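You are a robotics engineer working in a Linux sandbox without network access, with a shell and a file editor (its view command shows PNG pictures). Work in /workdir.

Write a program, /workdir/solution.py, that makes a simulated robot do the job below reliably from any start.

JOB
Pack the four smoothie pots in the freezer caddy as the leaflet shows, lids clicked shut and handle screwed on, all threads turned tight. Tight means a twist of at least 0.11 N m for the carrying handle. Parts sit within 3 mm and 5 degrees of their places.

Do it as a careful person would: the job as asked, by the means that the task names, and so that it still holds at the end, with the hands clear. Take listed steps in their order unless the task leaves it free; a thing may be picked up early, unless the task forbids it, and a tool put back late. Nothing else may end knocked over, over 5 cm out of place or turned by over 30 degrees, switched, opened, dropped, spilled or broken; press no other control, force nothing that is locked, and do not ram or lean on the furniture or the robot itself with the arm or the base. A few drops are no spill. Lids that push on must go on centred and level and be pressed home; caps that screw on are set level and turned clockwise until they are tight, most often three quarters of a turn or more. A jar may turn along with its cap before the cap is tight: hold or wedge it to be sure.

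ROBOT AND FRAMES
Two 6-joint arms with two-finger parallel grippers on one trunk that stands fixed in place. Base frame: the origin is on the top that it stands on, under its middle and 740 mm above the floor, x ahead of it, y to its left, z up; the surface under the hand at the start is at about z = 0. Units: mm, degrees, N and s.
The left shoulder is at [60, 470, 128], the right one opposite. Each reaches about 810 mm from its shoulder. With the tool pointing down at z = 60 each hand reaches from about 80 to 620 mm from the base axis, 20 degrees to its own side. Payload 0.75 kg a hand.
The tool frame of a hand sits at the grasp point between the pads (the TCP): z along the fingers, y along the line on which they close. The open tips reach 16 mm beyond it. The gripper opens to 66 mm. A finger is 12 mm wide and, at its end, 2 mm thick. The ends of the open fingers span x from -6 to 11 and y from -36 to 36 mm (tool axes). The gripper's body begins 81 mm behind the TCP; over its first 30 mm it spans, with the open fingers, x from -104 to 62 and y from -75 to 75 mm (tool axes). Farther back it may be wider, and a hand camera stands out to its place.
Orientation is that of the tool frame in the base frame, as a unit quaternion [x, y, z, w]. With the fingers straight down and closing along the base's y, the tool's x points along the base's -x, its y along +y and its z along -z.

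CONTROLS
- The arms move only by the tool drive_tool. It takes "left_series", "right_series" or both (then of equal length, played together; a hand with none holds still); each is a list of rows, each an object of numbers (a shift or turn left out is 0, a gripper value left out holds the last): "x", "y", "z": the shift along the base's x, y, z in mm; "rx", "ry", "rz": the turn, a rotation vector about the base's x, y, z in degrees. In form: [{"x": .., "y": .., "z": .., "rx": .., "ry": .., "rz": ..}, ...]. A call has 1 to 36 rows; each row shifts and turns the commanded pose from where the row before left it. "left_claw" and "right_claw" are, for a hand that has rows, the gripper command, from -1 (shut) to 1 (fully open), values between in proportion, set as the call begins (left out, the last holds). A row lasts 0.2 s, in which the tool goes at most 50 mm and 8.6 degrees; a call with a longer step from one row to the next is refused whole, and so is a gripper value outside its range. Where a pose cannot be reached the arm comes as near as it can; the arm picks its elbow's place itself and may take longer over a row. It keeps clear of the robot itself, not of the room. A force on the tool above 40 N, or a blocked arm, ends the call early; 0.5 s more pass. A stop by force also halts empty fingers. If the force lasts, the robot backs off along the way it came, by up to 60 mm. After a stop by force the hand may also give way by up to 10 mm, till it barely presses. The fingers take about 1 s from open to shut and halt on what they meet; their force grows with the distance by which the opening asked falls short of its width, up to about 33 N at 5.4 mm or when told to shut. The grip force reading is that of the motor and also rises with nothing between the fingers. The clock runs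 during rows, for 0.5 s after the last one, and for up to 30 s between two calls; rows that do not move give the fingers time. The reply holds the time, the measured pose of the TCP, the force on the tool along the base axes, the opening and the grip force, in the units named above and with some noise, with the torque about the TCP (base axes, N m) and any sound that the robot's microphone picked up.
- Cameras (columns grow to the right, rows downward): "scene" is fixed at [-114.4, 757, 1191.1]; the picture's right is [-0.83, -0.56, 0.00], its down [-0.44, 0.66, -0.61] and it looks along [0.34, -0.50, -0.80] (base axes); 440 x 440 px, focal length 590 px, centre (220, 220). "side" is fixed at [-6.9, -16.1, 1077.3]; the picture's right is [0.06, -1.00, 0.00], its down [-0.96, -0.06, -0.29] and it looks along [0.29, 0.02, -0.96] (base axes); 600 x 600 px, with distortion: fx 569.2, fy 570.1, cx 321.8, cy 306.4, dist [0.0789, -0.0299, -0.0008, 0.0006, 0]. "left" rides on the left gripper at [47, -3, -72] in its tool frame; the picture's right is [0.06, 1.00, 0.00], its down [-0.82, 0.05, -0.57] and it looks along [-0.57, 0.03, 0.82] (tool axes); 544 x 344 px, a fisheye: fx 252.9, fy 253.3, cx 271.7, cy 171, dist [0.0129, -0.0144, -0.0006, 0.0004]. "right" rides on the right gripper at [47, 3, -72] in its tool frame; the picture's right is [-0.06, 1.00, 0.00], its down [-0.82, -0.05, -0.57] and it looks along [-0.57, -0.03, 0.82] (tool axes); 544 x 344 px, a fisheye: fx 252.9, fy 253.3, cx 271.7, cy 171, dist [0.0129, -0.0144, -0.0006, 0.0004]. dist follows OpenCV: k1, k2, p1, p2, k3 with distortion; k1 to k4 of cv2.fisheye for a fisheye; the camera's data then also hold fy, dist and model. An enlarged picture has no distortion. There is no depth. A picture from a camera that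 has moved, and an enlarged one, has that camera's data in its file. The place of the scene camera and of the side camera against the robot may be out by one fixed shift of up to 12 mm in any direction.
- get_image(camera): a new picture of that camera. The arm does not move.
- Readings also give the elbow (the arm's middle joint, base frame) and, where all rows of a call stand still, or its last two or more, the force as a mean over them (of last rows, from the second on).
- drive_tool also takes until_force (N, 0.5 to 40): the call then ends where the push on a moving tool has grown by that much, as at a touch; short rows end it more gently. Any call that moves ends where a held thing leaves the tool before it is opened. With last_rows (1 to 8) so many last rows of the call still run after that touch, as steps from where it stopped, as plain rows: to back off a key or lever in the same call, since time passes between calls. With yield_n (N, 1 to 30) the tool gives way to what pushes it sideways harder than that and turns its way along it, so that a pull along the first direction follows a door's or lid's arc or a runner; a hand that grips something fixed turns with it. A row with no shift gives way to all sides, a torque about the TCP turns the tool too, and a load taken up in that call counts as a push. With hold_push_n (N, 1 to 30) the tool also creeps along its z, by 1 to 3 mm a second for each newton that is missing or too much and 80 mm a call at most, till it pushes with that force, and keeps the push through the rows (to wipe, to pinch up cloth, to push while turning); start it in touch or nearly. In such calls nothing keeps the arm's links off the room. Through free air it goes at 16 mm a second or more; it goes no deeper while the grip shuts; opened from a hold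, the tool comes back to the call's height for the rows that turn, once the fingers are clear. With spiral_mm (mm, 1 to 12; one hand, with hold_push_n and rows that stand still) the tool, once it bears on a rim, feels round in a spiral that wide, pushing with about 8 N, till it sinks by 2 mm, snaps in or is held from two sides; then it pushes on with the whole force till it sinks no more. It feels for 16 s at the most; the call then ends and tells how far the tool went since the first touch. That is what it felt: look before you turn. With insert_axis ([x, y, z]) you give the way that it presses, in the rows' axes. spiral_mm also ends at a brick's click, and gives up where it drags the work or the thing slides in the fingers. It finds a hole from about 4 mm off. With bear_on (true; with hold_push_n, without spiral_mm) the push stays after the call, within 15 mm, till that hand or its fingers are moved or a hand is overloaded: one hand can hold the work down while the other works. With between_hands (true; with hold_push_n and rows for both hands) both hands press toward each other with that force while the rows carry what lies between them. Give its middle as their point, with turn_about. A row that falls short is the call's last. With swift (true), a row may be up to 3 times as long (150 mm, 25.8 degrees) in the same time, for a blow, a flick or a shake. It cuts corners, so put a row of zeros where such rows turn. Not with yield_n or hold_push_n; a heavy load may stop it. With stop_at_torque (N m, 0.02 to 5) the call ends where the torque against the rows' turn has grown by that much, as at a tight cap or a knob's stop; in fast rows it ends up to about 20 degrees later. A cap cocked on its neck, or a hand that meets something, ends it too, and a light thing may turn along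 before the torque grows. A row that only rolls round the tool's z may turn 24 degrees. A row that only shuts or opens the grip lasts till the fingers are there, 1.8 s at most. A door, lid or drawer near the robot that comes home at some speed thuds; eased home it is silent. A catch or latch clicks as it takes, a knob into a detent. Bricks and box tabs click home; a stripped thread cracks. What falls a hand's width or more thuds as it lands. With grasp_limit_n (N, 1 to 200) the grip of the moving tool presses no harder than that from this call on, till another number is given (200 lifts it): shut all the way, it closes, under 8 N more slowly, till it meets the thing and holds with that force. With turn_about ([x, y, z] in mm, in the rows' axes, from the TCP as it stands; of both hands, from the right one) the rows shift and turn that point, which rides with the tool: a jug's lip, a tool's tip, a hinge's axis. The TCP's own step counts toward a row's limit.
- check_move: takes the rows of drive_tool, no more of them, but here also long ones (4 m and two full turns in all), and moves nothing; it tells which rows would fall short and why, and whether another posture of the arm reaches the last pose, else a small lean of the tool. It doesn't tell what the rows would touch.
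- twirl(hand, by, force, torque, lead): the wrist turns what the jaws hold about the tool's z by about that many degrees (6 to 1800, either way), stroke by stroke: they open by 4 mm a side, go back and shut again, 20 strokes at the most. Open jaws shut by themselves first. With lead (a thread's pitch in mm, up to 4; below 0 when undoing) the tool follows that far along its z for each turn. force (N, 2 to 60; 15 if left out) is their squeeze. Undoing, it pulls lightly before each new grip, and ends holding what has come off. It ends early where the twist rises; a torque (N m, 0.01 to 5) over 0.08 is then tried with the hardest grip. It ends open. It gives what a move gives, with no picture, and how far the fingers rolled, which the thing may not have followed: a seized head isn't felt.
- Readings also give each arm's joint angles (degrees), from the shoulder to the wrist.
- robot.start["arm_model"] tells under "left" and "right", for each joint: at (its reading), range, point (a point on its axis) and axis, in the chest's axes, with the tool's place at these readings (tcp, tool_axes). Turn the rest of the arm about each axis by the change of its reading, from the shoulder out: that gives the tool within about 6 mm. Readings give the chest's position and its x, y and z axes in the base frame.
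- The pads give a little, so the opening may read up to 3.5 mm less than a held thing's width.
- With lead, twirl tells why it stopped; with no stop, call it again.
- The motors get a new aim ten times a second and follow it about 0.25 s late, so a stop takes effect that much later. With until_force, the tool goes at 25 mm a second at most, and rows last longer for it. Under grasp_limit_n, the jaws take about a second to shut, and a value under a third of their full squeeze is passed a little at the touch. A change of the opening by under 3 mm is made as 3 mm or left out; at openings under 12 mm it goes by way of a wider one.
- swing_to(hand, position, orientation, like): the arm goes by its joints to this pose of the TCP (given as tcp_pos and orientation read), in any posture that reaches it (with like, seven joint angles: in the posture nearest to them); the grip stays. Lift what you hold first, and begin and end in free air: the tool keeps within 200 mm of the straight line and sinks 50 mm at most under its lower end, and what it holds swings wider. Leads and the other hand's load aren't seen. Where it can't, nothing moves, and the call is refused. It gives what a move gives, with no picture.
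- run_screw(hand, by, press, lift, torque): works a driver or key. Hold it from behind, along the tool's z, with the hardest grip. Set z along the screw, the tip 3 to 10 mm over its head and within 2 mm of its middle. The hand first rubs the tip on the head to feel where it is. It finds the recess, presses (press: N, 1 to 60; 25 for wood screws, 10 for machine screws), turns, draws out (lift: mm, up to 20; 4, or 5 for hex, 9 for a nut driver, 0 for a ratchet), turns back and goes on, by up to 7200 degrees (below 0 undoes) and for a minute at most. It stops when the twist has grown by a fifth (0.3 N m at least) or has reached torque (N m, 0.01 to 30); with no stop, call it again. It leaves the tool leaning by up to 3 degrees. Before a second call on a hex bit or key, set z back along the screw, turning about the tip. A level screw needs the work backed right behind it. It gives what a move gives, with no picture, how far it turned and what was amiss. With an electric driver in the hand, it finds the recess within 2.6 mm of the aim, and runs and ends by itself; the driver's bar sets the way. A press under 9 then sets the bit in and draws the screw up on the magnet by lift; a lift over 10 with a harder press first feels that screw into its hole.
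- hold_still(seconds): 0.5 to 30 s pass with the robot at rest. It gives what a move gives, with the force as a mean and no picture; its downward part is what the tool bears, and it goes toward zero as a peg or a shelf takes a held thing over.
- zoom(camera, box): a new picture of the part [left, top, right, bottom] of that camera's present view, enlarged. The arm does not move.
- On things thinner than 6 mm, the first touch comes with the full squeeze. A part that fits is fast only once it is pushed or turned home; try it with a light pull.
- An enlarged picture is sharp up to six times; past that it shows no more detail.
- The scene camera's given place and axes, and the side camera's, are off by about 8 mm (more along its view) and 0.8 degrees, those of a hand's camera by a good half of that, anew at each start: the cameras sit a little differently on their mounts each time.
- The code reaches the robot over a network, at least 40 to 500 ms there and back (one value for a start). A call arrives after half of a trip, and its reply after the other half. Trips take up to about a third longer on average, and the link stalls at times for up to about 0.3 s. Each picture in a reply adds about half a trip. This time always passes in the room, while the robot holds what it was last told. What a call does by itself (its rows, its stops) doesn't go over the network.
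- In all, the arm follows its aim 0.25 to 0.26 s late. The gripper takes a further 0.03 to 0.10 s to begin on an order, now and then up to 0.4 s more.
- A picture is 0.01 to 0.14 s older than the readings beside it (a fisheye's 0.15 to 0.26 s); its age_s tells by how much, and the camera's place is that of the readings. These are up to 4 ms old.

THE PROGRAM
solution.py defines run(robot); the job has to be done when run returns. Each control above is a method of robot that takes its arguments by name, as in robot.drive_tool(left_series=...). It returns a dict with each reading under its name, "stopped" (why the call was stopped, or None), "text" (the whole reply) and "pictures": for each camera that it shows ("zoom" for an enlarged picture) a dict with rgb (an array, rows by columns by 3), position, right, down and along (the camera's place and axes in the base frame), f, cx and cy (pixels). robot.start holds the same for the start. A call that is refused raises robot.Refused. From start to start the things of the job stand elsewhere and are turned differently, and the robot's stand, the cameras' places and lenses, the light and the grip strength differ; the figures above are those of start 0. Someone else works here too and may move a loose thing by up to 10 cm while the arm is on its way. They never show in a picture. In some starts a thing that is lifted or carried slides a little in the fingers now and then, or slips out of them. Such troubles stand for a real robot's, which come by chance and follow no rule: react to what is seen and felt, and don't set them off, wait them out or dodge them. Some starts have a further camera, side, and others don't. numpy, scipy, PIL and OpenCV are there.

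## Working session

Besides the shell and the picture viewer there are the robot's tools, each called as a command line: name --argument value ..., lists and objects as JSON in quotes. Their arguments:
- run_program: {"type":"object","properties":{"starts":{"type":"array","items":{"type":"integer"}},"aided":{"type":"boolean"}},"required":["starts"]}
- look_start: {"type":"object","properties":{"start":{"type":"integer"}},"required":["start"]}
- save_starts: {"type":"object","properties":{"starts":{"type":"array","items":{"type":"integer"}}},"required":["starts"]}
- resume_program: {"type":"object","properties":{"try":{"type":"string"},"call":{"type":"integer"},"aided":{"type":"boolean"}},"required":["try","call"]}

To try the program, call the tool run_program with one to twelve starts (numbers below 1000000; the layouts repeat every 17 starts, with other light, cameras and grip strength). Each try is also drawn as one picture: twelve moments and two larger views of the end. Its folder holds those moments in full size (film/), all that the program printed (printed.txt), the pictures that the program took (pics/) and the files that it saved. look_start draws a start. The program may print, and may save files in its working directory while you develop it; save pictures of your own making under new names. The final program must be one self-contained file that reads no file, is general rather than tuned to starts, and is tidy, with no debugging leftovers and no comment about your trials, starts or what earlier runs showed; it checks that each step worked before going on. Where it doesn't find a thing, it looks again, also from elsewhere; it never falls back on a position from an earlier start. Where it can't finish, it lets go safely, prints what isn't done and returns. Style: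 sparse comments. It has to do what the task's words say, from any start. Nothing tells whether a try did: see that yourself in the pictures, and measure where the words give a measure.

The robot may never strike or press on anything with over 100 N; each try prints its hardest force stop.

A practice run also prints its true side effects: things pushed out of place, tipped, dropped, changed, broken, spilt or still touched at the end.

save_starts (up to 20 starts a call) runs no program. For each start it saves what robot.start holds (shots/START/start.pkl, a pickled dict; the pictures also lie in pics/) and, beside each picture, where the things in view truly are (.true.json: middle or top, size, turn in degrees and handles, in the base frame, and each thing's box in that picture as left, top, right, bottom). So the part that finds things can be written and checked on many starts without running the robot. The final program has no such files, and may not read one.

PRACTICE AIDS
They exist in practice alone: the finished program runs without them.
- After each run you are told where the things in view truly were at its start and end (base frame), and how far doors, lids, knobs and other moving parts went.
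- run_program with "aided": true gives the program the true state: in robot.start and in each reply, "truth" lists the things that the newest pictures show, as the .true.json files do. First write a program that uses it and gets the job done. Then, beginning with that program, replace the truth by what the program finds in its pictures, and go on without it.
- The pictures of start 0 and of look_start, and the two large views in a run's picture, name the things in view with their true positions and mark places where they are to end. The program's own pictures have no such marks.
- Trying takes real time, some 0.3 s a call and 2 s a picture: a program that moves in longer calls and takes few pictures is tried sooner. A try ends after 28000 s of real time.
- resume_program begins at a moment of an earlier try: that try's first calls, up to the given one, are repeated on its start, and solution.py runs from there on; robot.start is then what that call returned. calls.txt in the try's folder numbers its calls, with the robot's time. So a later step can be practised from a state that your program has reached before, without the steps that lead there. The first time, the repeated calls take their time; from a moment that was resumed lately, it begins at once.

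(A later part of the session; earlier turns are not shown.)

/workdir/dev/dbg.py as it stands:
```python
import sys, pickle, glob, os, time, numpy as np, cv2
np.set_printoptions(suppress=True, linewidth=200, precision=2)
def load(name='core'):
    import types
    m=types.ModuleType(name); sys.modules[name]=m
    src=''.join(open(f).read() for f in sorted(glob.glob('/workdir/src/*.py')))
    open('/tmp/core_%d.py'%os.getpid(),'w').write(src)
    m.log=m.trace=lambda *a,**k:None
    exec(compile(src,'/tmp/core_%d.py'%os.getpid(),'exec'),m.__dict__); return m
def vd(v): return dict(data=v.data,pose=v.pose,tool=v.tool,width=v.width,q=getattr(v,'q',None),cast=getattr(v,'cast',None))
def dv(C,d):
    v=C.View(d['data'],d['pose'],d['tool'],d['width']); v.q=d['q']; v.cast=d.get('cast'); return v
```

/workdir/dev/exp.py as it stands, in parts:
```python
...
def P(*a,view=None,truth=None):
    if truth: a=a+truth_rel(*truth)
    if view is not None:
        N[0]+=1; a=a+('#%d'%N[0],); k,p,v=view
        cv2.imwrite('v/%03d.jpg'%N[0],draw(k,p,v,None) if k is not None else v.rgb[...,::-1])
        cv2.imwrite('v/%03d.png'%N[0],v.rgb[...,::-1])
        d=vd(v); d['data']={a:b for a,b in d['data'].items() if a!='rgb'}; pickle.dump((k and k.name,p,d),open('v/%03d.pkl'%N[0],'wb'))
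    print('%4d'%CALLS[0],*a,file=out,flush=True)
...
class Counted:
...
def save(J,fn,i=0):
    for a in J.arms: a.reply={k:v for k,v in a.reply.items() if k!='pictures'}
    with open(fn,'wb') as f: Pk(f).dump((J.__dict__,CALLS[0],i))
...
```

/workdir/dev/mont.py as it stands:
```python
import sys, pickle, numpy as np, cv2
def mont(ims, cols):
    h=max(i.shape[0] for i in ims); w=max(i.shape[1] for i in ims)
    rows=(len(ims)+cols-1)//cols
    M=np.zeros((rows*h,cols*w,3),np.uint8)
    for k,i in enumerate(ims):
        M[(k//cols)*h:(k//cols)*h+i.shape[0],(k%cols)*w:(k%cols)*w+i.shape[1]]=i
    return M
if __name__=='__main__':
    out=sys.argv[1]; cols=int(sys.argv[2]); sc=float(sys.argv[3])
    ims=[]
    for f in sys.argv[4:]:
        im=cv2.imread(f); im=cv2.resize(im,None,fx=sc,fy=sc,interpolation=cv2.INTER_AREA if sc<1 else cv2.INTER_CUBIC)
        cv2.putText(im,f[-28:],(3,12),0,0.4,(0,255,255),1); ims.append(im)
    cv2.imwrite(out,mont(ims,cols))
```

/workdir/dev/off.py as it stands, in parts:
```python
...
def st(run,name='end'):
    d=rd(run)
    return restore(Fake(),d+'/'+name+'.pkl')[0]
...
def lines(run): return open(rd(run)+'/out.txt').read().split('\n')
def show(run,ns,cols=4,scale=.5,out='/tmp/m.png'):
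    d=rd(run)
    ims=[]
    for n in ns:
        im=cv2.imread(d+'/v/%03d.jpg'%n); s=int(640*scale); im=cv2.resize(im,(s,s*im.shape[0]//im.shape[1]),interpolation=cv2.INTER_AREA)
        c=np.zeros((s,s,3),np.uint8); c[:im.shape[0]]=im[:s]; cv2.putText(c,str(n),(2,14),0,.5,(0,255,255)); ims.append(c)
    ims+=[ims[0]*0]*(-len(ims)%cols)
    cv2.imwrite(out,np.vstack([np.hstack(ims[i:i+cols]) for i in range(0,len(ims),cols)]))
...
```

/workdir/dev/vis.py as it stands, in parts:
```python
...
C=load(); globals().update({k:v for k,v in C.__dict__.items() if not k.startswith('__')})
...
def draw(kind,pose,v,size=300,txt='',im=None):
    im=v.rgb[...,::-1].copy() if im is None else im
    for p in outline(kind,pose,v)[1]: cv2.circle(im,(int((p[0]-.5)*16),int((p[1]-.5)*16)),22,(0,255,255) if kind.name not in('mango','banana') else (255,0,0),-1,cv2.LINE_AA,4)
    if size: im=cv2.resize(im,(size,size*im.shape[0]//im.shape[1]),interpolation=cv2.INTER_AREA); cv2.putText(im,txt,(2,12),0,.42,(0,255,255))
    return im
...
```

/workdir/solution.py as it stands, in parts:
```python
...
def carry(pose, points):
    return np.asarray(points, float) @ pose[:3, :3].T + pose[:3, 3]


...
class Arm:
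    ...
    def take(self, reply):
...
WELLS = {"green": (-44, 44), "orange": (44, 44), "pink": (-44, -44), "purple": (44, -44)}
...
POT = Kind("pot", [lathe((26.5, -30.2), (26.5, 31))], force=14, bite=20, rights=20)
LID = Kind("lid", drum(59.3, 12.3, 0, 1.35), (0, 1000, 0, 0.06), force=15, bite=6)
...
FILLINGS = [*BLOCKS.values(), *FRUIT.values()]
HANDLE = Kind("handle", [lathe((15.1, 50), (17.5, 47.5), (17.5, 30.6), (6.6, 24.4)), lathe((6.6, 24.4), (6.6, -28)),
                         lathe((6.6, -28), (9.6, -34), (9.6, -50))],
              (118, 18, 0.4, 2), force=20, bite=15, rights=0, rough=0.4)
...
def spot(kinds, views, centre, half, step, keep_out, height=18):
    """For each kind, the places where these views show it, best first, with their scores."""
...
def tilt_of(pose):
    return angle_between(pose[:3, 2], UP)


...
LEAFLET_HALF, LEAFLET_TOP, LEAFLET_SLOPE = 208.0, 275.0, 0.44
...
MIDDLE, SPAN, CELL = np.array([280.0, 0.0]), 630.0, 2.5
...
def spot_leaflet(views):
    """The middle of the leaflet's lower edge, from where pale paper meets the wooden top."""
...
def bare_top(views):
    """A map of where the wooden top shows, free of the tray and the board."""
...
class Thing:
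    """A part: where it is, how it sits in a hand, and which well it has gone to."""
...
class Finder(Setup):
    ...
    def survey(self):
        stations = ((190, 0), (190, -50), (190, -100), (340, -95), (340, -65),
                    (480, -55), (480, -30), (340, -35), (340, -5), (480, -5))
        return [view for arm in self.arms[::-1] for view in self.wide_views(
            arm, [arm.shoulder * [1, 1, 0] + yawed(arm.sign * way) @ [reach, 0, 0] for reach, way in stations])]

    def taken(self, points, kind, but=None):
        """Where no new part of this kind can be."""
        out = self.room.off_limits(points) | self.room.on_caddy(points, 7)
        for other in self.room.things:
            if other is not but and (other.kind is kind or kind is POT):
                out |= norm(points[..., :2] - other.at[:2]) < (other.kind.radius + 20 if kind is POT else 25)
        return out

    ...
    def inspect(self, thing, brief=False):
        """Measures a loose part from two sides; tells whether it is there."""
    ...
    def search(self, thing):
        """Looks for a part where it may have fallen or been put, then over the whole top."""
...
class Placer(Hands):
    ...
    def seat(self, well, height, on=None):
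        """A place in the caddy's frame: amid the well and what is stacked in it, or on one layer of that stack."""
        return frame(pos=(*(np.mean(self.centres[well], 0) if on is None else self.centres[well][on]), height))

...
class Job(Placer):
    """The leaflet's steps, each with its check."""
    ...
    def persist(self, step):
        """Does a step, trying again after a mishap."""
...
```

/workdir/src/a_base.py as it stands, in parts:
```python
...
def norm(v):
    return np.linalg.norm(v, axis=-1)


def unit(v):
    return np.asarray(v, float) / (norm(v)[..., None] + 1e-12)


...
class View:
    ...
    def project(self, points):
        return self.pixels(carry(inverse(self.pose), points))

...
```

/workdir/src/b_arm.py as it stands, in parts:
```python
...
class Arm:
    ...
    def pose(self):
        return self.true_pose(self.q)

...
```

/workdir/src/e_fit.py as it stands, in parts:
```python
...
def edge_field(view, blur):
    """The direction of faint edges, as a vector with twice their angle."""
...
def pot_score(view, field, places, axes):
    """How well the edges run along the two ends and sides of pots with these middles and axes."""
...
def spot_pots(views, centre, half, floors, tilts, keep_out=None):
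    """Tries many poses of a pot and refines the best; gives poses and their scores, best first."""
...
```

```bash
cd /workdir; cat src/g_setup.py src/d_spot.py; cat dev/sol_play.py; grep -n "" runs/047_start130/calls.txt | sed -n 255,272p | cut -c1-120; tail -3 runs/047_start130/calls.txt
```

```text
# ---------------------------------------------------------------- getting ready

class Setup:
    """Moves the arms clear of things and calibrates them on the caddy."""

    def __init__(self, robot):
        self.robot, self.room = robot, Room()
        self.arms = [Arm(robot, side) for side in ("left", "right")]
        self.active = None

    def nearest(self, point):
        return min(self.arms, key=lambda arm: norm(point[:2] - arm.shoulder[:2]))

    def leaned(self, arm, pose, pivot, most=24):
        """The pose, leaned outward about the pivot as far as the arm's reach demands."""
        axis = np.cross(unit((pivot - arm.shoulder) * [1, 1, 0]), UP)
        for lean in range(0, most + 1, 2):
            trial = frame(turn(axis * lean), pivot) @ frame(pos=-pivot) @ pose
            if arm.solve(trial) is not None:
                return trial
        return None

    def raised(self, arm, pose, height, inward=0):
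        """The pose at this height or above, leaned and drawn in or out till it can be reached."""
        out = unit((pose[:3, 3] - arm.shoulder) * [1, 1, 0])
        pivot = [0, 0, TIP] if arm.load is None else carry(arm.load.held, [0, 0, -arm.load.kind.half])
        for shift in (0, -15, 15, -30, 30, -50, 50, -80, 80):
            trial = moved(pose, UP * max(height - pose[2, 3], 0) + (shift - inward) * out)
            trial = self.leaned(arm, trial, carry(trial, pivot), 14)
            if trial is not None:
                return trial
        raise Trouble("a pose is out of the %s arm's reach" % arm.side)

    def rise(self, arm, by, speed=15.0, claw=None):
        arm.go(self.raised(arm, arm.pose, arm.pose[2, 3] + by), speed, claw)

    def way(self, arm, goal, claw):
        """Poses that lead up as far as is needed, across, and down to the goal; None if there is no free way."""
        load, now = arm.load, arm.pose
        cloud = hand_points(round(max(arm.width, claw or 0)))
        if load is not None:
            cloud = np.r_[cloud, carry(load.held, load.kind.cloud[::4])]
        lowest = 30 if load is not None or norm((goal - now)[:2, 3]) < 70 else 85
        for margin, inward, height in product((11, 3), (0, 50, 120), np.arange(min(now[2, 3], goal[2, 3]), 340, 15)):
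            try:
                stops = [self.raised(arm, pose, height) if pose[2, 3] < height - 8 else pose for pose in (now, goal)]
                stops[1:1] = [self.raised(arm, pose, height, inward) for pose in stops if inward]
            except Trouble:
                continue
            joints = [arm.q if pose is now else arm.solve(pose) for pose in stops]
            clouds = (carry(arm.true_pose(q), cloud) for leg in zip(joints, joints[1:]) for q in arm.route(*leg, 20))
            if all(self.room.gap(points, [load]) > margin and points[:, 2].min() > lowest for points in clouds):
                return [pose for pose in stops if pose is not now and pose is not goal]
        return None

    def travel(self, arm, goal, claw=None):
        if self.active not in (None, arm):
            self.park(self.active)
        self.active = arm
        stops = None if arm.solve(goal) is None else self.way(arm, goal, claw)
        if stops is None:
            raise Trouble("there is no free way for the %s arm" % arm.side)
        for pose in stops + [goal]:
            rise = pose[2, 3] - arm.pose[2, 3]
            across = norm((pose - arm.pose)[:2, 3]) > 0.5 * abs(rise)
            speed = 35 if across else 25 if rise > 0 else 18
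            arm.go(pose, speed, claw if across or pose is goal else None, 2 * (pose is goal))

    def park(self, arm):
        self.active = None
        self.travel(arm, arm.posed([250, arm.sign * 370, 230]))
        self.active = None

    def face(self, arm, point, distance, slant=0.0, yaw=0.0, most=48):
        """Brings the camera to where the point shows well, near to this yaw and, within most, to this slant."""
        tries = [(abs(more) + 0.3 * abs(aside) + 0.2 * back, slant + more, yaw + aside, distance + back)
                 for more in range(-32, 49, 8) if abs(more) <= most
                 for aside in (0, -30, 30, -60, 60, -110, 110, -150, 150) for back in (0, 40, 80)]
        for least_bend, (_, slant, yaw, distance) in product((LEAST_BEND, 0), sorted(tries)):
            pose = arm.posed(point, yaw, slant - 18)
            ray = pose[:3, :3] @ turn([0, -18, 0]) @ UP
            pose[:3, 3] = point - ray * distance - pose[:3, :3] @ arm.mount[:3, 3]
            points, q = carry(pose, hand_points(OPEN)), arm.solve(pose)
            if q is not None and q[2] > least_bend and points[:, 2].min() > 45 and self.room.gap(points) > 18:
                self.travel(arm, pose, OPEN)
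                return True
        return False

    def find_caddy(self):
        for arm in self.arms:
            for x, y in ((230, 150), (150, 190), (320, 170)):
                self.travel(arm, arm.posed([x, arm.sign * y, 230], 0, 15), OPEN)
                pose, score = spot_caddy(arm.look(), (300, 0), 280)
                log("caddy spotted", round(score, 2), pose[:3, 3])  #dev
                if score > 0.25:
                    return self.room.set_caddy(pose)
        raise Trouble("the caddy was not found")

    def calibrate(self):
        for arm in self.arms:
            self.park(arm)
        self.find_caddy()
        sightings = []
        for arm in self.arms:
            centre, views, tints = self.room.caddy[:3, 3] + UP * DECK, [], []
            for yaw, slant, distance in ((0, 32, 250), (45, 22, 230), (-45, 22, 230),
                                         (0, 12, 210), (25, 42, 290), (-25, 42, 290)):
                if self.face(arm, centre, distance, slant, yaw):
                    views.append(arm.look(box=[140, 0, 404, 264]))
            arm.find_fingertips(views)
            for view in map(arm.placed, views):
                pose, count, _ = fit_caddy(view, spot_caddy(view, centre, 170)[0])
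                if count > 80:
                    sightings.append((arm, view.q, inverse(view.pose) @ pose))
                    tints.append(chroma(sample(view.rgb, view.project(carry(pose, circle(18, DECK, 16)[None])))[0]))
            if len(tints) < 3:
                raise Trouble("the %s hand's camera does not show the caddy well" % arm.side)
            arm.cast = np.median(np.concatenate(tints), 0) - DECK_TINT
        caddy, worst = calibrate(sightings)
        log("calibrated", worst, caddy[:3, 3])  #dev
        if np.sort(worst)[-2] > 8:
            raise Trouble("the caddy moved while it was measured")
        self.room.set_caddy(caddy)

    def see_caddy(self, view, reaches=(10, 6, 4, 3)):
        """Brings the caddy's pose up to date from a view; gives its pose in that view, or None."""
        hidden = [thing.cloud for thing in self.room.things
                  if thing.kind is not POT and (thing.well or thing.held is not None)]
        caddy, count, possible = fit_caddy(view, self.room.caddy, reaches, 0.3, hidden)
        log("  caddy", count, possible, difference(caddy, self.room.caddy))  #dev
        if count < max(45, 0.35 * possible):
            return None
        self.room.set_caddy(caddy)
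        return caddy

    def caddy_in(self, view):
        caddy = self.see_caddy(view)
        if caddy is None:
            raise Trouble("the caddy is not where it was")
        return caddy

    def check_caddy(self, arm):
        for lost in (False, True):
            if lost:
                self.find_caddy()
            self.face(arm, self.room.caddy[:3, 3] + UP * DECK, 260, 25)
            if self.see_caddy(arm.look(box=[140, 0, 404, 264]), (25, 14, 8, 4, 3)) is not None:
                return
        raise Trouble("the caddy was not found")


# ---------------------------------------------------------------- finding things

class Kind:
    """A kind of part: its convex pieces as point clouds, its colour, its grip, the tilt it rights itself from."""

    def __init__(self, name, pieces, colour=None, force=3.0, bite=6.0, rights=28, square=False, rough=0.25):
        self.name, self.pieces, self.colour, self.rough = name, pieces, colour, rough
        self.force, self.bite, self.rights, self.square = force, bite, rights, square
        self.cloud = np.concatenate(pieces)
        self.radius, self.half = self.cloud[:, 0].max(), self.cloud[:, 2].max()


def lathe(*rings):
    return np.concatenate([circle(radius, z) for radius, z in rings])


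def drum(width, height, low, high):
    r, h = width / 2, height / 2
    return [lathe((r - low, -h), (r, low - h), (r, h - high), (r - high, h))]


def cube(width, rounding):
    corners = block(*[(-1, 1)] * 3) * (width / 2 - rounding)
    return [(corners[:, None] + rounding * unit(block(*[(-1, -0.4, 0, 0.4, 1)] * 3))).reshape(-1, 3)]


# A colour is (hue, its spread, least and most strength), against a white lid.
POT = Kind("pot", [lathe((26.5, -30.2), (26.5, 31))], force=14, bite=20, rights=20)
LID = Kind("lid", drum(59.3, 12.3, 0, 1.35), (0, 1000, 0, 0.06), force=15, bite=6)
BLOCKS = {well: Kind(name + " block", drum(40.8, 22.1, 1.4, 2.6), colour, force=6, bite=8) for well, name, colour in (
    ("green", "spinach", (-131, 12, 0.3, 2)), ("orange", "carrot", (-51, 10, 0.45, 2)),
    ("pink", "raspberry", (20, 10, 0.3, 2)), ("purple", "blueberry", (56, 12, 0.3, 2)))}
BANANA = Kind("banana", drum(27.9, 24.1, 1.4, 1.8), (-78, 18, 0.12, 0.3))
MANGO = Kind("mango", cube(21.6, 2.3), (-78, 9, 0.35, 2), bite=5, square=True)
STRAWBERRY = Kind("strawberry", [lathe((10.3, -13.5), (13, -9), (14.1, -6), (13.75, -3), (12.9, 0), (11.4, 3),
                                       (9.9, 6), (7.6, 9), (5.85, 11), (3.8, 12.6), (1.3, 13.5))],
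                  (-7, 10, 0.45, 2), bite=19, rough=0.4)
KIWI = Kind("kiwi", drum(31.8, 18.4, 0.9, 2.5), (-104, 9, 0.45, 2), bite=6.5)
FRUIT = {"green": BANANA, "orange": MANGO, "pink": STRAWBERRY, "purple": KIWI}
FILLINGS = [*BLOCKS.values(), *FRUIT.values()]
HANDLE = Kind("handle", [lathe((15.1, 50), (17.5, 47.5), (17.5, 30.6), (6.6, 24.4)), lathe((6.6, 24.4), (6.6, -28)),
                         lathe((6.6, -28), (9.6, -34), (9.6, -50))],
              (118, 18, 0.4, 2), force=20, bite=15, rights=0, rough=0.4)
SHAFT = 13.2
DECK_TINT = np.array([-0.11, 0.06])


def likeness(kind, tone):
    middle, spread, least, most = kind.colour
    hue, strength = np.degrees(np.arctan2(tone[..., 1], tone[..., 0])), norm(tone[..., :2])
    off = np.maximum(least - strength, 0) / (0.25 * least + 1e-3) + np.maximum(strength - most, 0) / 0.05
    return np.exp(-0.5 * (wrap(hue - middle) / spread) ** 2 - 0.5 * off ** 2)


def around(image, radius, count):
    """Copies of a map, shifted to points on a circle."""
    return np.array([np.roll(image, -np.round(at[:2]).astype(int), (0, 1)) for at in circle(radius, 0, count)])


def blob_score(kind, tone, step):
    """High where a patch of this kind's size and colour stands out from all that is round it."""
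    radius = max(0.92 * kind.radius, 12)
    inner = around(tone, 0.62 * radius / step, 8)
    colour = inner.mean(0)
    spread = norm(inner - colour).mean(0)
    gaps = around(tone, (radius + 8) / step, 12) - colour
    contrast = np.sort(norm(gaps), 0)[2]
    score = likeness(kind, colour) * np.maximum(contrast - spread, 0) / (contrast + spread + 0.06)
    return score * (np.median(gaps[..., 2], 0) < -0.01) if kind is LID else score


def strip_score(tone, step):
    """High on a narrow white strip, as a lid on its edge makes."""
    blue = tone[..., 1] + tone[..., 2] / 0.3
    strip = cv2.morphologyEx(blue, cv2.MORPH_TOPHAT, np.ones((int(32 / step),) * 2, np.uint8))
    return cv2.blur(likeness(LID, tone) * np.minimum(strip, 0.5), (int(14 / step),) * 2)


def rim_score(view, grid, step):
    """High where the faint outline of a standing pot shows."""
    image = np.log(view.rgb[..., 2].astype(np.float32) + 20)
    directions = circle(1, 0, 28)[:, :2]

    def ring(z, radius):
        flat = cv2.GaussianBlur(sample(image, view.project(grid + UP * z)), (0, 0), 0.6)
        slope = np.stack(np.gradient(flat), -1)
        slope /= norm(slope)[..., None] + 0.008 * step
        parts = [np.roll(abs(slope @ d) - abs(slope @ (d[1], -d[0])), -np.round(d * radius / step).astype(int), (0, 1))
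                 for d in directions]
        return np.mean(parts, 0)

    return np.max([ring(foot + 62, 26.8) + ring(foot + 62, 23.2) + ring(foot + 1, 26) for foot in (0, 8)], 0)


def peaks(score, grid, step, gap, count):
    found, score = [], cv2.GaussianBlur(score.astype(np.float32), (0, 0), 2 / step)
    for _ in range(count):
        cell = np.unravel_index(score.argmax(), score.shape)
        found.append((grid[cell][:2], float(score[cell])))
        score[norm(grid - grid[cell]) < gap] = -1
    return found


def spot_fallen(kind, views, caddy, known):
    """The places over the caddy where these views show most of this kind's colour, apart from the known parts."""
    span = np.arange(-99, 100, 3)
    points = carry(caddy, [block(span, span, [z]) for z in range(26, 104, 4)])
    score = 0
    for view in views:
        like = likeness(kind, cv2.GaussianBlur(view.tones, (0, 0), 1.5)) * view.free * (view.rgb.max(2) > 40)
        for cloud in known:
            cv2.fillConvexPoly(like, cv2.convexHull(view.project(cloud).astype(np.int32)), 0)
        blur = 0.5 * kind.radius * scale_at(view, caddy[:3, 3] + 55 * UP)
        like = cv2.GaussianBlur(like.astype(np.float32), (0, 0), blur)
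        score = score + np.sqrt(sample(like, view.project(points))) / len(views)
    found = []
    for _ in range(3):
        cell = np.unravel_index(score.argmax(), score.shape)
        found.append((points[cell], score[cell]))
        score[norm((points - points[cell])[..., :2]) < kind.radius + 8] = 0
    return found


def spot(kinds, views, centre, half, step, keep_out, height=18):
    """For each kind, the places where these views show it, best first, with their scores."""
    grid = ground(centre, half, step, 0)
    totals = {kind: np.zeros((2,) + grid.shape[:2]) for kind in kinds}
    for view in views:
        near = norm(grid[..., :2] - view.pose[:2, 3]) < 1.3 * view.pose[2, 3] + 60
        if not near.any():
            continue
        part = ndimage.find_objects(near.astype(np.uint8))[0]
        cells = grid[part]
        ray = cells - view.pose[:3, 3]
        steep = (abs(ray[..., 2]) / norm(ray)) ** 4
        inside = np.pad(np.ones(np.maximum(np.array(steep.shape) - 2, 0), np.float32), 1)
        uv, free = view.project(cells + UP * height), view.free
        tone = cv2.GaussianBlur(sample(view.tones, uv), (0, 0), 1.6 / step)
        for kind in kinds:
            clear = sample(free, uv) * inside
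            if kind is POT:
                clear = clear * sample(free, view.project(cells + UP * 68))
            clear = cv2.blur(clear, (int((2 * kind.radius + 8) / step),) * 2, borderType=cv2.BORDER_CONSTANT)
            weight = steep * np.clip(5 * clear - 4, 0, 1)
            if kind is POT:
                score = rim_score(view, cells, step)
            else:
                score = strip_score(tone, step) if kind is LID and height > LID.radius else blob_score(kind, tone, step)
            totals[kind][(slice(None),) + part] += [score * weight, weight]
    return {kind: peaks(~keep_out(grid) * total / (weight + 0.1), grid, step, 1.7 * kind.radius, 7)
            for kind, (total, weight) in totals.items()}
import sys; sys.path.insert(0,'/workdir/dev')
from exp import *
def run(robot): play(robot)
255:255 500.8 s drive_tool
256:256 501.3 s zoom
257:257 507.8 s drive_tool
258:258 508.3 s zoom
259:259 513.8 s drive_tool
260:260 514.2 s zoom
261:261 520.4 s drive_tool
262:262 524.4 s drive_tool
263:263 524.9 s zoom
264:264 530.3 s drive_tool
265:265 530.7 s zoom
266:266 536.3 s drive_tool
267:267 538.7 s drive_tool
268:268 539.2 s get_image
269:269 542.2 s drive_tool
270:270 542.6 s get_image
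271:271 545.7 s drive_tool
272:272 546.1 s get_image
875 2240.4 s drive_tool
876 2242.4 s drive_tool
877 2246.6 s drive_tool
```

```bash
cd /workdir; cat dev/vis.py | head -40; cat > dev/sol_130.py <<'E'
import sys; sys.path.insert(0,'/workdir/dev')
from exp import *
def keep(name,views):
    L=[]
    for v in views:
        d=vd(v); d['data']=dict(d['data']); d['data']['rgb']=v.rgb; L.append(d)
    pickle.dump(L,open(name,'wb'))
def run(robot):
    J=Job(Counted(robot)); J.persist(J.calibrate)
    room, views = J.room, J.survey()
    keep('survey.pkl',views)
    room.leaflet, room.leaflet_half, room.bare = spot_leaflet(views)[0], LEAFLET_HALF, bare_top(views)
    found = spot([HANDLE, LID, *FILLINGS], views, MIDDLE, SPAN, 3.0, lambda at: J.taken(at, None))
    room.things = [Thing(kind, place) for kind, places in found.items() for place, _ in places[:4 if kind is LID else 1]]
    J.inspect(room.things[0],brief=True)
    for w in list(WELLS)[:3]:
        t=Thing(POT,(0,0)); t.pose=room.caddy@J.seat(w,45); t.measured=True; t.well=w; J.centres[w].append(np.array(WELLS[w],float)); room.things.append(t)
    t=Thing(POT,carry(room.caddy,[*WELLS['purple'],0])[:2]); room.things.append(t)
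    save(J,'m.pkl',5); P('saved')
    n=[0]; orig=C.spot_pots
    def sp(views,*a,**k):
        n[0]+=1; keep('sp%02d.pkl'%n[0],views); r=orig(views,*a,**k); P('spot_pots',n[0],a[:2],[(p[:3,3].round(),round(tilt_of(p)),round(s,2)) for p,s in r[:3]]); return r
    C.spot_pots=sp
    try: J.search(t); P('found',t.at,tilt_of(t.pose))
    except Trouble as e: P('TROUBLE',e)
    save(J,'end.pkl',5)
E
cp dev/sol_130.py solution.py
```

```text
import sys; sys.path.insert(0,'/workdir/dev')
from dbg import *
from mont import mont
C=load(); globals().update({k:v for k,v in C.__dict__.items() if not k.startswith('__')})
KINDS={k.name:k for k in [POT,LID,HANDLE,*BLOCKS.values(),*FRUIT.values()]}
def draw(kind,pose,v,size=300,txt='',im=None):
    im=v.rgb[...,::-1].copy() if im is None else im
    for p in outline(kind,pose,v)[1]: cv2.circle(im,(int((p[0]-.5)*16),int((p[1]-.5)*16)),22,(0,255,255) if kind.name not in('mango','banana') else (255,0,0),-1,cv2.LINE_AA,4)
    if size: im=cv2.resize(im,(size,size*im.shape[0]//im.shape[1]),interpolation=cv2.INTER_AREA); cv2.putText(im,txt,(2,12),0,.42,(0,255,255))
    return im
def datasets():
    for f in sorted(glob.glob('/workdir/runs/01[01]_start*/data.pkl')): yield f.split('_start')[1].split('/')[0],pickle.load(open(f,'rb'))
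def truth_of(D,name,at):
    T=[t for t in D['truth'] if name in t['name'] and not(name=='pot' and 'lid' in t['name']) and norm((t['centre']+D['shift']-at)[:2])<20]
    return T[0] if T else None
```

resume_program --try "047_start130" --call 266

```text
start 130: the program crashed; ended at 536 s after 0 calls; force stops 0; side effects: none; picture: runs/048_start130/film.png
truly, at the start (base frame, mm): freezer caddy middle [372.0, -41.0, 24.0], turned -95.0 degrees; freezer pot middle [424.0, 225.0, 39.0], turned 117.0 degrees; frozen spinach block middle [290.0, -241.0, 19.0], turned 136.0 degrees; banana chunk middle [431.0, -272.0, 20.0], turned 6.0 degrees; freezer pot middle [413.0, 136.0, 39.0], turned -90.0 degrees; frozen carrot block middle [469.0, -200.0, 19.0], turned 96.0 degrees; mango cube middle [191.0, -218.0, 11.0], turned -92.0 degrees; freezer pot middle [350.0, 220.0, 39.0], turned -90.0 degrees; frozen raspberry block middle [241.0, -326.0, 19.0], turned 109.0 degrees; hulled strawberry middle [324.0, -370.0, 22.0], turned 169.0 degrees; freezer pot middle [323.0, 121.0, 39.0], turned 9.0 degrees; frozen blueberry block middle [481.0, -344.0, 16.0], turned 8.0 degrees; kiwi chunk middle [351.0, -238.0, 17.0], turned -9.0 degrees; pot lid middle [350.0, 310.0, 14.0], turned -90.0 degrees; pot lid middle [249.0, 344.0, 14.0], turned -10.0 degrees; pot lid middle [128.0, 268.0, 6.0], turned 75.0 degrees
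truly, at the end (base frame, mm): freezer caddy middle [372.0, -41.0, 24.0], turned -95.0 degrees; freezer pot middle [409.0, 84.0, 35.0], turned 155.0 degrees; frozen spinach block middle [290.0, -241.0, 19.0], turned 136.0 degrees; banana chunk middle [431.0, -272.0, 20.0], turned 6.0 degrees; freezer pot middle [420.0, -1.0, 45.0], turned -80.0 degrees; frozen carrot block middle [469.0, -200.0, 19.0], turned 96.0 degrees; mango cube middle [191.0, -218.0, 11.0], turned -92.0 degrees; freezer pot middle [333.0, 6.0, 45.0], turned -169.0 degrees; frozen raspberry block middle [241.0, -326.0, 19.0], turned 109.0 degrees; hulled strawberry middle [324.0, -370.0, 22.0], turned 169.0 degrees; freezer pot middle [412.0, -88.0, 45.0], turned -9.0 degrees; frozen blueberry block middle [481.0, -344.0, 16.0], turned 8.0 degrees; kiwi chunk middle [351.0, -238.0, 17.0], turned -9.0 degrees; pot lid middle [350.0, 310.0, 14.0], turned -90.0 degrees; pot lid middle [249.0, 344.0, 14.0], turned -10.0 degrees; pot lid middle [128.0, 268.0, 6.0], turned 75.0 degrees
Traceback (most recent call last):
  File "solution.py", line 9, in run
    J=Job(Counted(robot)); J.persist(J.calibrate)
  File "/tmp/core_15134.py", line 1990, in __init__
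    super().__init__(robot)
    ~~~~~~~~~~~~~~~~^^^^^^^
  File "/tmp/core_15134.py", line 1820, in __init__
    super().__init__(robot)
    ~~~~~~~~~~~~~~~~^^^^^^^
  File "/tmp/core_15134.py", line 1300, in __init__
    self.arms = [Arm(robot, side) for side in ("left", "right")]
                 ~~~^^^^^^^^^^^^^
  File "/tmp/core_15134.py", line 253, in __init__
    self.lens = {k: v for k, v in start["pictures"][side].items() if k != "rgb"}
                                  ~~~~~~~~~~~~~~~~~^^^^^^
KeyError: 'left'
```

```bash
cd /workdir; sed -n 1,75p src/b_arm.py
```

```text
# ---------------------------------------------------------------- arms

WRIST = np.array([0.0, 0.0, -200.0])
CRANK = 11.3
STIFFNESS = np.array([0.75, 4.6, 4.0, 0.18, 0.65, 0.18])
STILL = np.zeros(6)
GRAIN = np.repeat([0.1, 0.01], 3)
FEWEST_FIRST = sorted(np.ndindex(*[2] * 6), key=lambda moving: np.dot(moving, [1, 2, 2.2, 1.2, 1.1, 0.5]))
# With the elbow bent less than this, the arm reads its own friction as a great force.
LEAST_BEND = 47.0


def stretch(q):
    """The cost of working with a nearly straight arm."""
    return max(65 - q[2], 0) ** 2 / 400 + max(LEAST_BEND - q[2], 0) / 2


class Arm:
    """One arm: its kinematics, its calibration, and moves that allow for the joints' friction."""

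    def __init__(self, robot, side):
        self.robot, self.side = robot, side
        start = robot.start
        model = start["arm_model"][side]
        chest = np.round(start["chest position"])
        self.at = np.array(model["at"])[JOINTS]
        self.limits = np.array(model["range"])[JOINTS]
        self.points = np.array(model["point"])[JOINTS] + chest
        self.axes = unit(np.array(model["axis"])[JOINTS])
        self.home = frame(squared(model["tool_axes"]), model["tcp"] + chest)
        self.shoulder = self.points[1]
        self.sign = np.sign(self.shoulder[1])
        self.spin = np.sign(self.axes[5] @ self.home[:3, 2])
        self.lens = {k: v for k, v in start["pictures"][side].items() if k != "rgb"}
        self.given_mount = inverse(self.home) @ self.given_pose(self.lens)
        self.mount = self.given_mount
        self.offset, self.flange = np.zeros(6), frame(pos=FINGER_LINE)
        self.trim = np.zeros((2, 6))
        self.aim, self.left_over, self.cast = None, STILL, np.zeros(2)
        self.load, self.sounds = None, []
        self.take(start)

    @staticmethod
    def given_pose(picture):
        return frame(squared([picture[k] for k in ("right", "down", "along")]), picture["position"])

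    def chain(self, q):
        pose, points, axes = np.eye(4), [], []
        for point, axis, angle in zip(self.points, self.axes, q - self.at):
            points.append(carry(pose, point))
            axes.append(pose[:3, :3] @ axis)
            rot = turn(axis * angle)
            pose = pose @ frame(rot, point - rot @ point)
        return pose @ self.home, np.array(points), np.array(axes)

    def jacobian(self, q):
        pose, points, axes = self.chain(q)
        return pose, np.r_[np.radians(np.cross(axes, pose[:3, 3] - points)).T, axes.T]

    def joints_for(self, pose, q):
        for _ in range(25):
            now, jac = self.jacobian(q)
            step = np.linalg.solve(jac.T @ jac + 1e-6 * np.eye(6), jac.T @ difference(pose, now))
            q = q + step * min(1, 20 / (abs(step).max() + 1e-9))
            if abs(step).max() < 2e-3:
                return q
        return None

    def true_pose(self, q):
        return self.chain(q + self.offset)[0] @ self.flange

    @property
    def pose(self):
```

save_starts --starts '[130]'

```text
shots/130: start.pkl, pics/000_scene.true.json, pics/000_right.true.json, pics/000_left.true.json, pics/000_side.true.json
```

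```bash
cd /workdir; python - <<'E'
s=open('dev/sol_130.py').read()
s=s.replace("J=Job(Counted(robot)); J.persist(J.calibrate)","""R=Counted(robot); R.start=pickle.load(open('/workdir/shots/130/start.pkl','rb')); J=Job(R)
    for a in J.arms: a.take(robot.start); a.aim=None
    J.persist(J.calibrate)""")
open('dev/sol_130.py','w').write(s)
E
cp dev/sol_130.py solution.py; ls shots/130
```

```text
pics
start.pkl
```

resume_program --try "047_start130" --call 266

```text
start 130: the program ran to its end; ended at 917 s after 159 calls; force stops 0; side effects: none; picture: runs/050_start130/film.png
truly, at the start (base frame, mm): freezer caddy middle [372.0, -41.0, 24.0], turned -95.0 degrees; freezer pot middle [424.0, 225.0, 39.0], turned 117.0 degrees; frozen spinach block middle [290.0, -241.0, 19.0], turned 136.0 degrees; banana chunk middle [431.0, -272.0, 20.0], turned 6.0 degrees; freezer pot middle [413.0, 136.0, 39.0], turned -90.0 degrees; frozen carrot block middle [469.0, -200.0, 19.0], turned 96.0 degrees; mango cube middle [191.0, -218.0, 11.0], turned -92.0 degrees; freezer pot middle [350.0, 220.0, 39.0], turned -90.0 degrees; frozen raspberry block middle [241.0, -326.0, 19.0], turned 109.0 degrees; hulled strawberry middle [324.0, -370.0, 22.0], turned 169.0 degrees; freezer pot middle [323.0, 121.0, 39.0], turned 9.0 degrees; frozen blueberry block middle [481.0, -344.0, 16.0], turned 8.0 degrees; kiwi chunk middle [351.0, -238.0, 17.0], turned -9.0 degrees; pot lid middle [350.0, 310.0, 14.0], turned -90.0 degrees; pot lid middle [249.0, 344.0, 14.0], turned -10.0 degrees; pot lid middle [128.0, 268.0, 6.0], turned 75.0 degrees
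truly, at the end (base frame, mm): freezer caddy middle [372.0, -41.0, 24.0], turned -95.0 degrees; freezer pot middle [409.0, 84.0, 35.0], turned 155.0 degrees; frozen spinach block middle [290.0, -241.0, 19.0], turned 136.0 degrees; banana chunk middle [431.0, -272.0, 20.0], turned 6.0 degrees; freezer pot middle [420.0, -1.0, 45.0], turned -80.0 degrees; frozen carrot block middle [469.0, -200.0, 19.0], turned 96.0 degrees; mango cube middle [191.0, -218.0, 11.0], turned -92.0 degrees; freezer pot middle [333.0, 6.0, 45.0], turned -169.0 degrees; frozen raspberry block middle [241.0, -326.0, 19.0], turned 109.0 degrees; hulled strawberry middle [324.0, -370.0, 22.0], turned 169.0 degrees; freezer pot middle [412.0, -88.0, 45.0], turned -9.0 degrees; frozen blueberry block middle [481.0, -344.0, 16.0], turned 8.0 degrees; kiwi chunk middle [351.0, -238.0, 17.0], turned -9.0 degrees; pot lid middle [350.0, 310.0, 14.0], turned -90.0 degrees; pot lid middle [249.0, 344.0, 14.0], turned -10.0 degrees; pot lid middle [128.0, 268.0, 6.0], turned 75.0 degrees
```

```bash
cd /workdir; cut -c1-260 runs/050_start130/out.txt
```

```text
   6 caddy spotted 0.79 [376.82 -38.59   3.25]
  31 calibrated [0.38 0.42 1.3  0.36 1.15 1.55 0.39 0.99 0.75 0.32 0.58 1.08] [372.98 -40.77   0.  ]
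  78   inspect handle 0.74 [278.93 197.4   22.51] tilt 82.7 #1
  78 saved
  85 spot_pots 1 (array([372.98, -40.77,  50.  ]), 130) [(array([314., -74.,  51.]), 33, np.float64(0.25)), (array([410.,  72.,  63.]), 80, np.float64(0.24)), (array([412.,  82.,  53.]), 78, np.float64(0.24))]
  85 search pot on_deck []
  91 spot_pots 2 (array([325.37, -80.83,   0.  ]), 200) [(array([ 422., -262.,   37.]), 30, np.float64(0.44)), (array([ 417., -258.,   48.]), 33, np.float64(0.4)), (array([ 419., -256.,   41.]), 44, np.float64(0.4))]
  91 search pot on_top [(array([ 422., -262.,   37.]), np.float64(0.44)), (array([ 197., -169.,   31.]), np.float64(0.35)), (array([ 238., -143.,   37.]), np.float64(0.34))]
  93 spot_pots 3 (array([ 421.94, -261.55,   36.77]), 18) [(array([ 428., -260.,   42.]), 35, np.float64(0.25)), (array([ 431., -275.,   39.]), 33, np.float64(0.25)), (array([ 431., -261.,   47.]), 24, np.float64(0.25))]
  93   inspect pot 0.24 [ 437.05 -276.93   41.8 ] tilt 33.7 #2
  95 spot_pots 4 (array([ 196.62, -169.48,   30.93]), 18) [(array([ 195., -148.,   39.]), 61, np.float64(0.22)), (array([ 179., -183.,   42.]), 66, np.float64(0.21)), (array([ 206., -153.,   32.]), 71, np.float64(0.2))]
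  95   inspect pot 0.41 [ 180.3  -181.38   42.07] tilt 65.2 #3
  97 spot_pots 5 (array([ 196.62, -169.48,   30.93]), 18) [(array([ 180., -183.,   39.]), 66, np.float64(0.18)), (array([ 186., -182.,   47.]), 81, np.float64(0.18)), (array([ 206., -153.,   37.]), 58, np.float64(0.16))]
  97   inspect pot 0.33 [ 182.7  -181.34   37.36] tilt 65.1 #4
  99 spot_pots 6 (array([ 238.2 , -142.63,   36.78]), 18) [(array([ 251., -145.,   45.]), 74, np.float64(0.21)), (array([ 251., -162.,   37.]), 76, np.float64(0.21)), (array([ 219., -147.,   47.]), 56, np.float64(0.2))]
  99   inspect pot 0.45 [ 254.98 -165.43   35.15] tilt 103.5 #5
 101 spot_pots 7 (array([ 238.2 , -142.63,   36.78]), 18) [(array([ 231., -142.,   47.]), 82, np.float64(0.16)), (array([ 229., -146.,   33.]), 63, np.float64(0.16)), (array([ 226., -144.,   39.]), 64, np.float64(0.16))]
 101   inspect pot 0.3 [ 235.48 -145.11   35.89] tilt 99.9 #6
 146 spot_pots 8 (array([280.,   0.]), 630.0) [(array([ 50., 324.,  25.]), 87, np.float64(0.45)), (array([ 44., 322.,  34.]), 76, np.float64(0.44)), (array([ 37., 324.,  27.]), 96, np.float64(0.44))]
 146 search pot on_top [(array([ 50., 324.,  25.]), np.float64(0.45)), (array([ 11., 328.,  26.]), np.float64(0.42)), (array([ 215., -593.,   36.]), np.float64(0.41))]
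 148 spot_pots 9 (array([ 49.86, 324.37,  24.66]), 18) [(array([ 59., 335.,  44.]), 78, np.float64(0.35)), (array([ 68., 335.,  45.]), 72, np.float64(0.34)), (array([ 53., 334.,  36.]), 95, np.float64(0.33))]
 148   inspect pot 0.56 [ 52.87 331.48  33.28] tilt 83.8 #7
 150 spot_pots 10 (array([ 49.86, 324.37,  24.66]), 18) [(array([ 53., 334.,  31.]), 97, np.float64(0.29)), (array([ 53., 333.,  31.]), 84, np.float64(0.29)), (array([ 59., 335.,  44.]), 78, np.float64(0.28))]
 150   inspect pot 0.44 [ 52.15 331.63  31.81] tilt 83.7 #8
 152 spot_pots 11 (array([ 11.05, 327.87,  25.61]), 18) [(array([ 29., 336.,  42.]), 82, np.float64(0.36)), (array([ 22., 337.,  40.]), 82, np.float64(0.33)), (array([ 29., 337.,  34.]), 84, np.float64(0.32))]
 152   inspect pot 0.44 [ 20.86 335.51  41.94] tilt 82.2 #9
 154 spot_pots 12 (array([ 11.05, 327.87,  25.61]), 18) [(array([ 29., 336.,  42.]), 81, np.float64(0.29)), (array([ 30., 333.,  22.]), 84, np.float64(0.29)), (array([ 22., 336.,  42.]), 82, np.float64(0.28))]
 154   inspect pot 0.45 [ 27.02 333.18  37.29] tilt 86.7 #10
 157 spot_pots 13 (array([ 215.03, -592.64,   36.17]), 18) [(array([ 197., -595.,   38.]), 83, np.float64(0.36)), (array([ 211., -603.,   24.]), 88, np.float64(0.34)), (array([ 195., -596.,   36.]), 96, np.float64(0.34))]
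 157   inspect pot 0.45 [ 196.97 -595.26   36.94] tilt 83.0 #11
 159 spot_pots 14 (array([ 215.03, -592.64,   36.17]), 18) [(array([ 218., -604.,   24.]), 96, np.float64(0.23)), (array([ 219., -597.,   35.]), 87, np.float64(0.23)), (array([ 201., -596.,   36.]), 89, np.float64(0.23))]
 159   inspect pot 0.33 [ 200.3  -594.89   37.4 ] tilt 88.7 #12
 159 TROUBLE the pot was not found
```

```bash
cd /workdir/dev; cat > /tmp/t1.py <<'E'
import sys; sys.path.insert(0,'/workdir/dev')
from off import *
d='/workdir/runs/050_start130/'
def views(n): return [dv(C,v) for v in pickle.load(open(d+n,'rb'))]
J=st((50,130),'m')
ims=[]
for n in ('sp01.pkl','sp02.pkl','sp08.pkl'):
    V=views(n)
    r=spot_pots(V,np.array([410,84.,0]),10,(8,),[90])
    print(n,[(p[:3,3].round(),p[:3,2].round(2),round(s,2)) for p,s in r[:2]])
    p=r[0][0]
    for v in V:
        f=edge_field(v,0.6*v.data['f']/(v.pose[2,3]-10)); 
        uv=v.project(p[:3,3]); steep=unit(v.pose[:3,3]-p[:3,3])[2]**4
        if steep>0.1 and (abs(uv/v.rgb.shape[1::-1]-.5)<.5).all():
            print('   ',v.pose[:3,3].round(),uv.round(),round(steep,2),pot_score(v,f,p[None,:3,3],p[None,:3,2]).round(2))
            im=draw(POT,p,v,None); x,y=uv.astype(int); h=int(60*v.data['f']/norm(v.pose[:3,3]-p[:3,3]))
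            im=np.pad(im,((h,h),(h,h),(0,0)))[y:y+2*h,x:x+2*h]; ims.append(cv2.resize(im,(300,300)))
ims+=[ims[0]*0]*(-len(ims)%5)
cv2.imwrite('/tmp/m.png',np.vstack([np.hstack(ims[i:i+5]) for i in range(0,len(ims),5)]))
E
python /tmp/t1.py
```

```text
sp01.pkl [(array([411.,  80.,  39.]), array([0.04, 0.95, 0.31]), np.float64(0.22)), (array([419.,  94.,  40.]), array([ 1.  , -0.03, -0.02]), np.float64(0.2))]
    [ 316. -118.  269.] [335. 377.] 0.27 [0.32]
    [ 400. -150.  262.] [205. 366.] 0.23 [0.32]
    [261. -48. 261.] [453. 288.] 0.31 [0.19]
sp02.pkl [(array([413.,  92.,  31.]), array([-0.11, -0.94, -0.31]), np.float64(0.23)), (array([408.,  84.,  37.]), array([-0.18, -0.93, -0.31]), np.float64(0.22))]
    [259. -88. 278.] [243. 216.] 0.27 [0.31]
    [ 285. -138.  289.] [303. 294.] 0.24 [0.4]
    [ 342. -146.  278.] [358. 208.] 0.25 [0.16]
sp08.pkl [(array([415.,  84.,  35.]), array([0.03, 0.96, 0.28]), np.float64(0.2)), (array([414.,  96.,  32.]), array([ 0.3 ,  0.94, -0.17]), np.float64(0.18))]
    [ 202. -160.  290.] [228. 319.] 0.15 [0.32]
    [ 288. -142.  277.] [301. 231.] 0.22 [0.27]
    [ 407. -269.  277.] [479. 175.] 0.1 [0.]
    [ 339. -276.  292.] [441. 277.] 0.11 [0.]
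    [182. 324. 290.] [273. 328.] 0.14 [0.22]
    [204. 163. 290.] [383. 239.] 0.31 [0.03]
    [290. 142. 277.] [329. 145.] 0.57 [0.34]
    [406. 269. 279.] [130. 120.] 0.4 [0.22]
    [340. 275. 289.] [169. 238.] 0.37 [0.19]
    [398. 441. 289.] [ 26. 139.] 0.11 [0.02]
    [458. 434. 279.] [15. 54.] 0.11 [0.]
```

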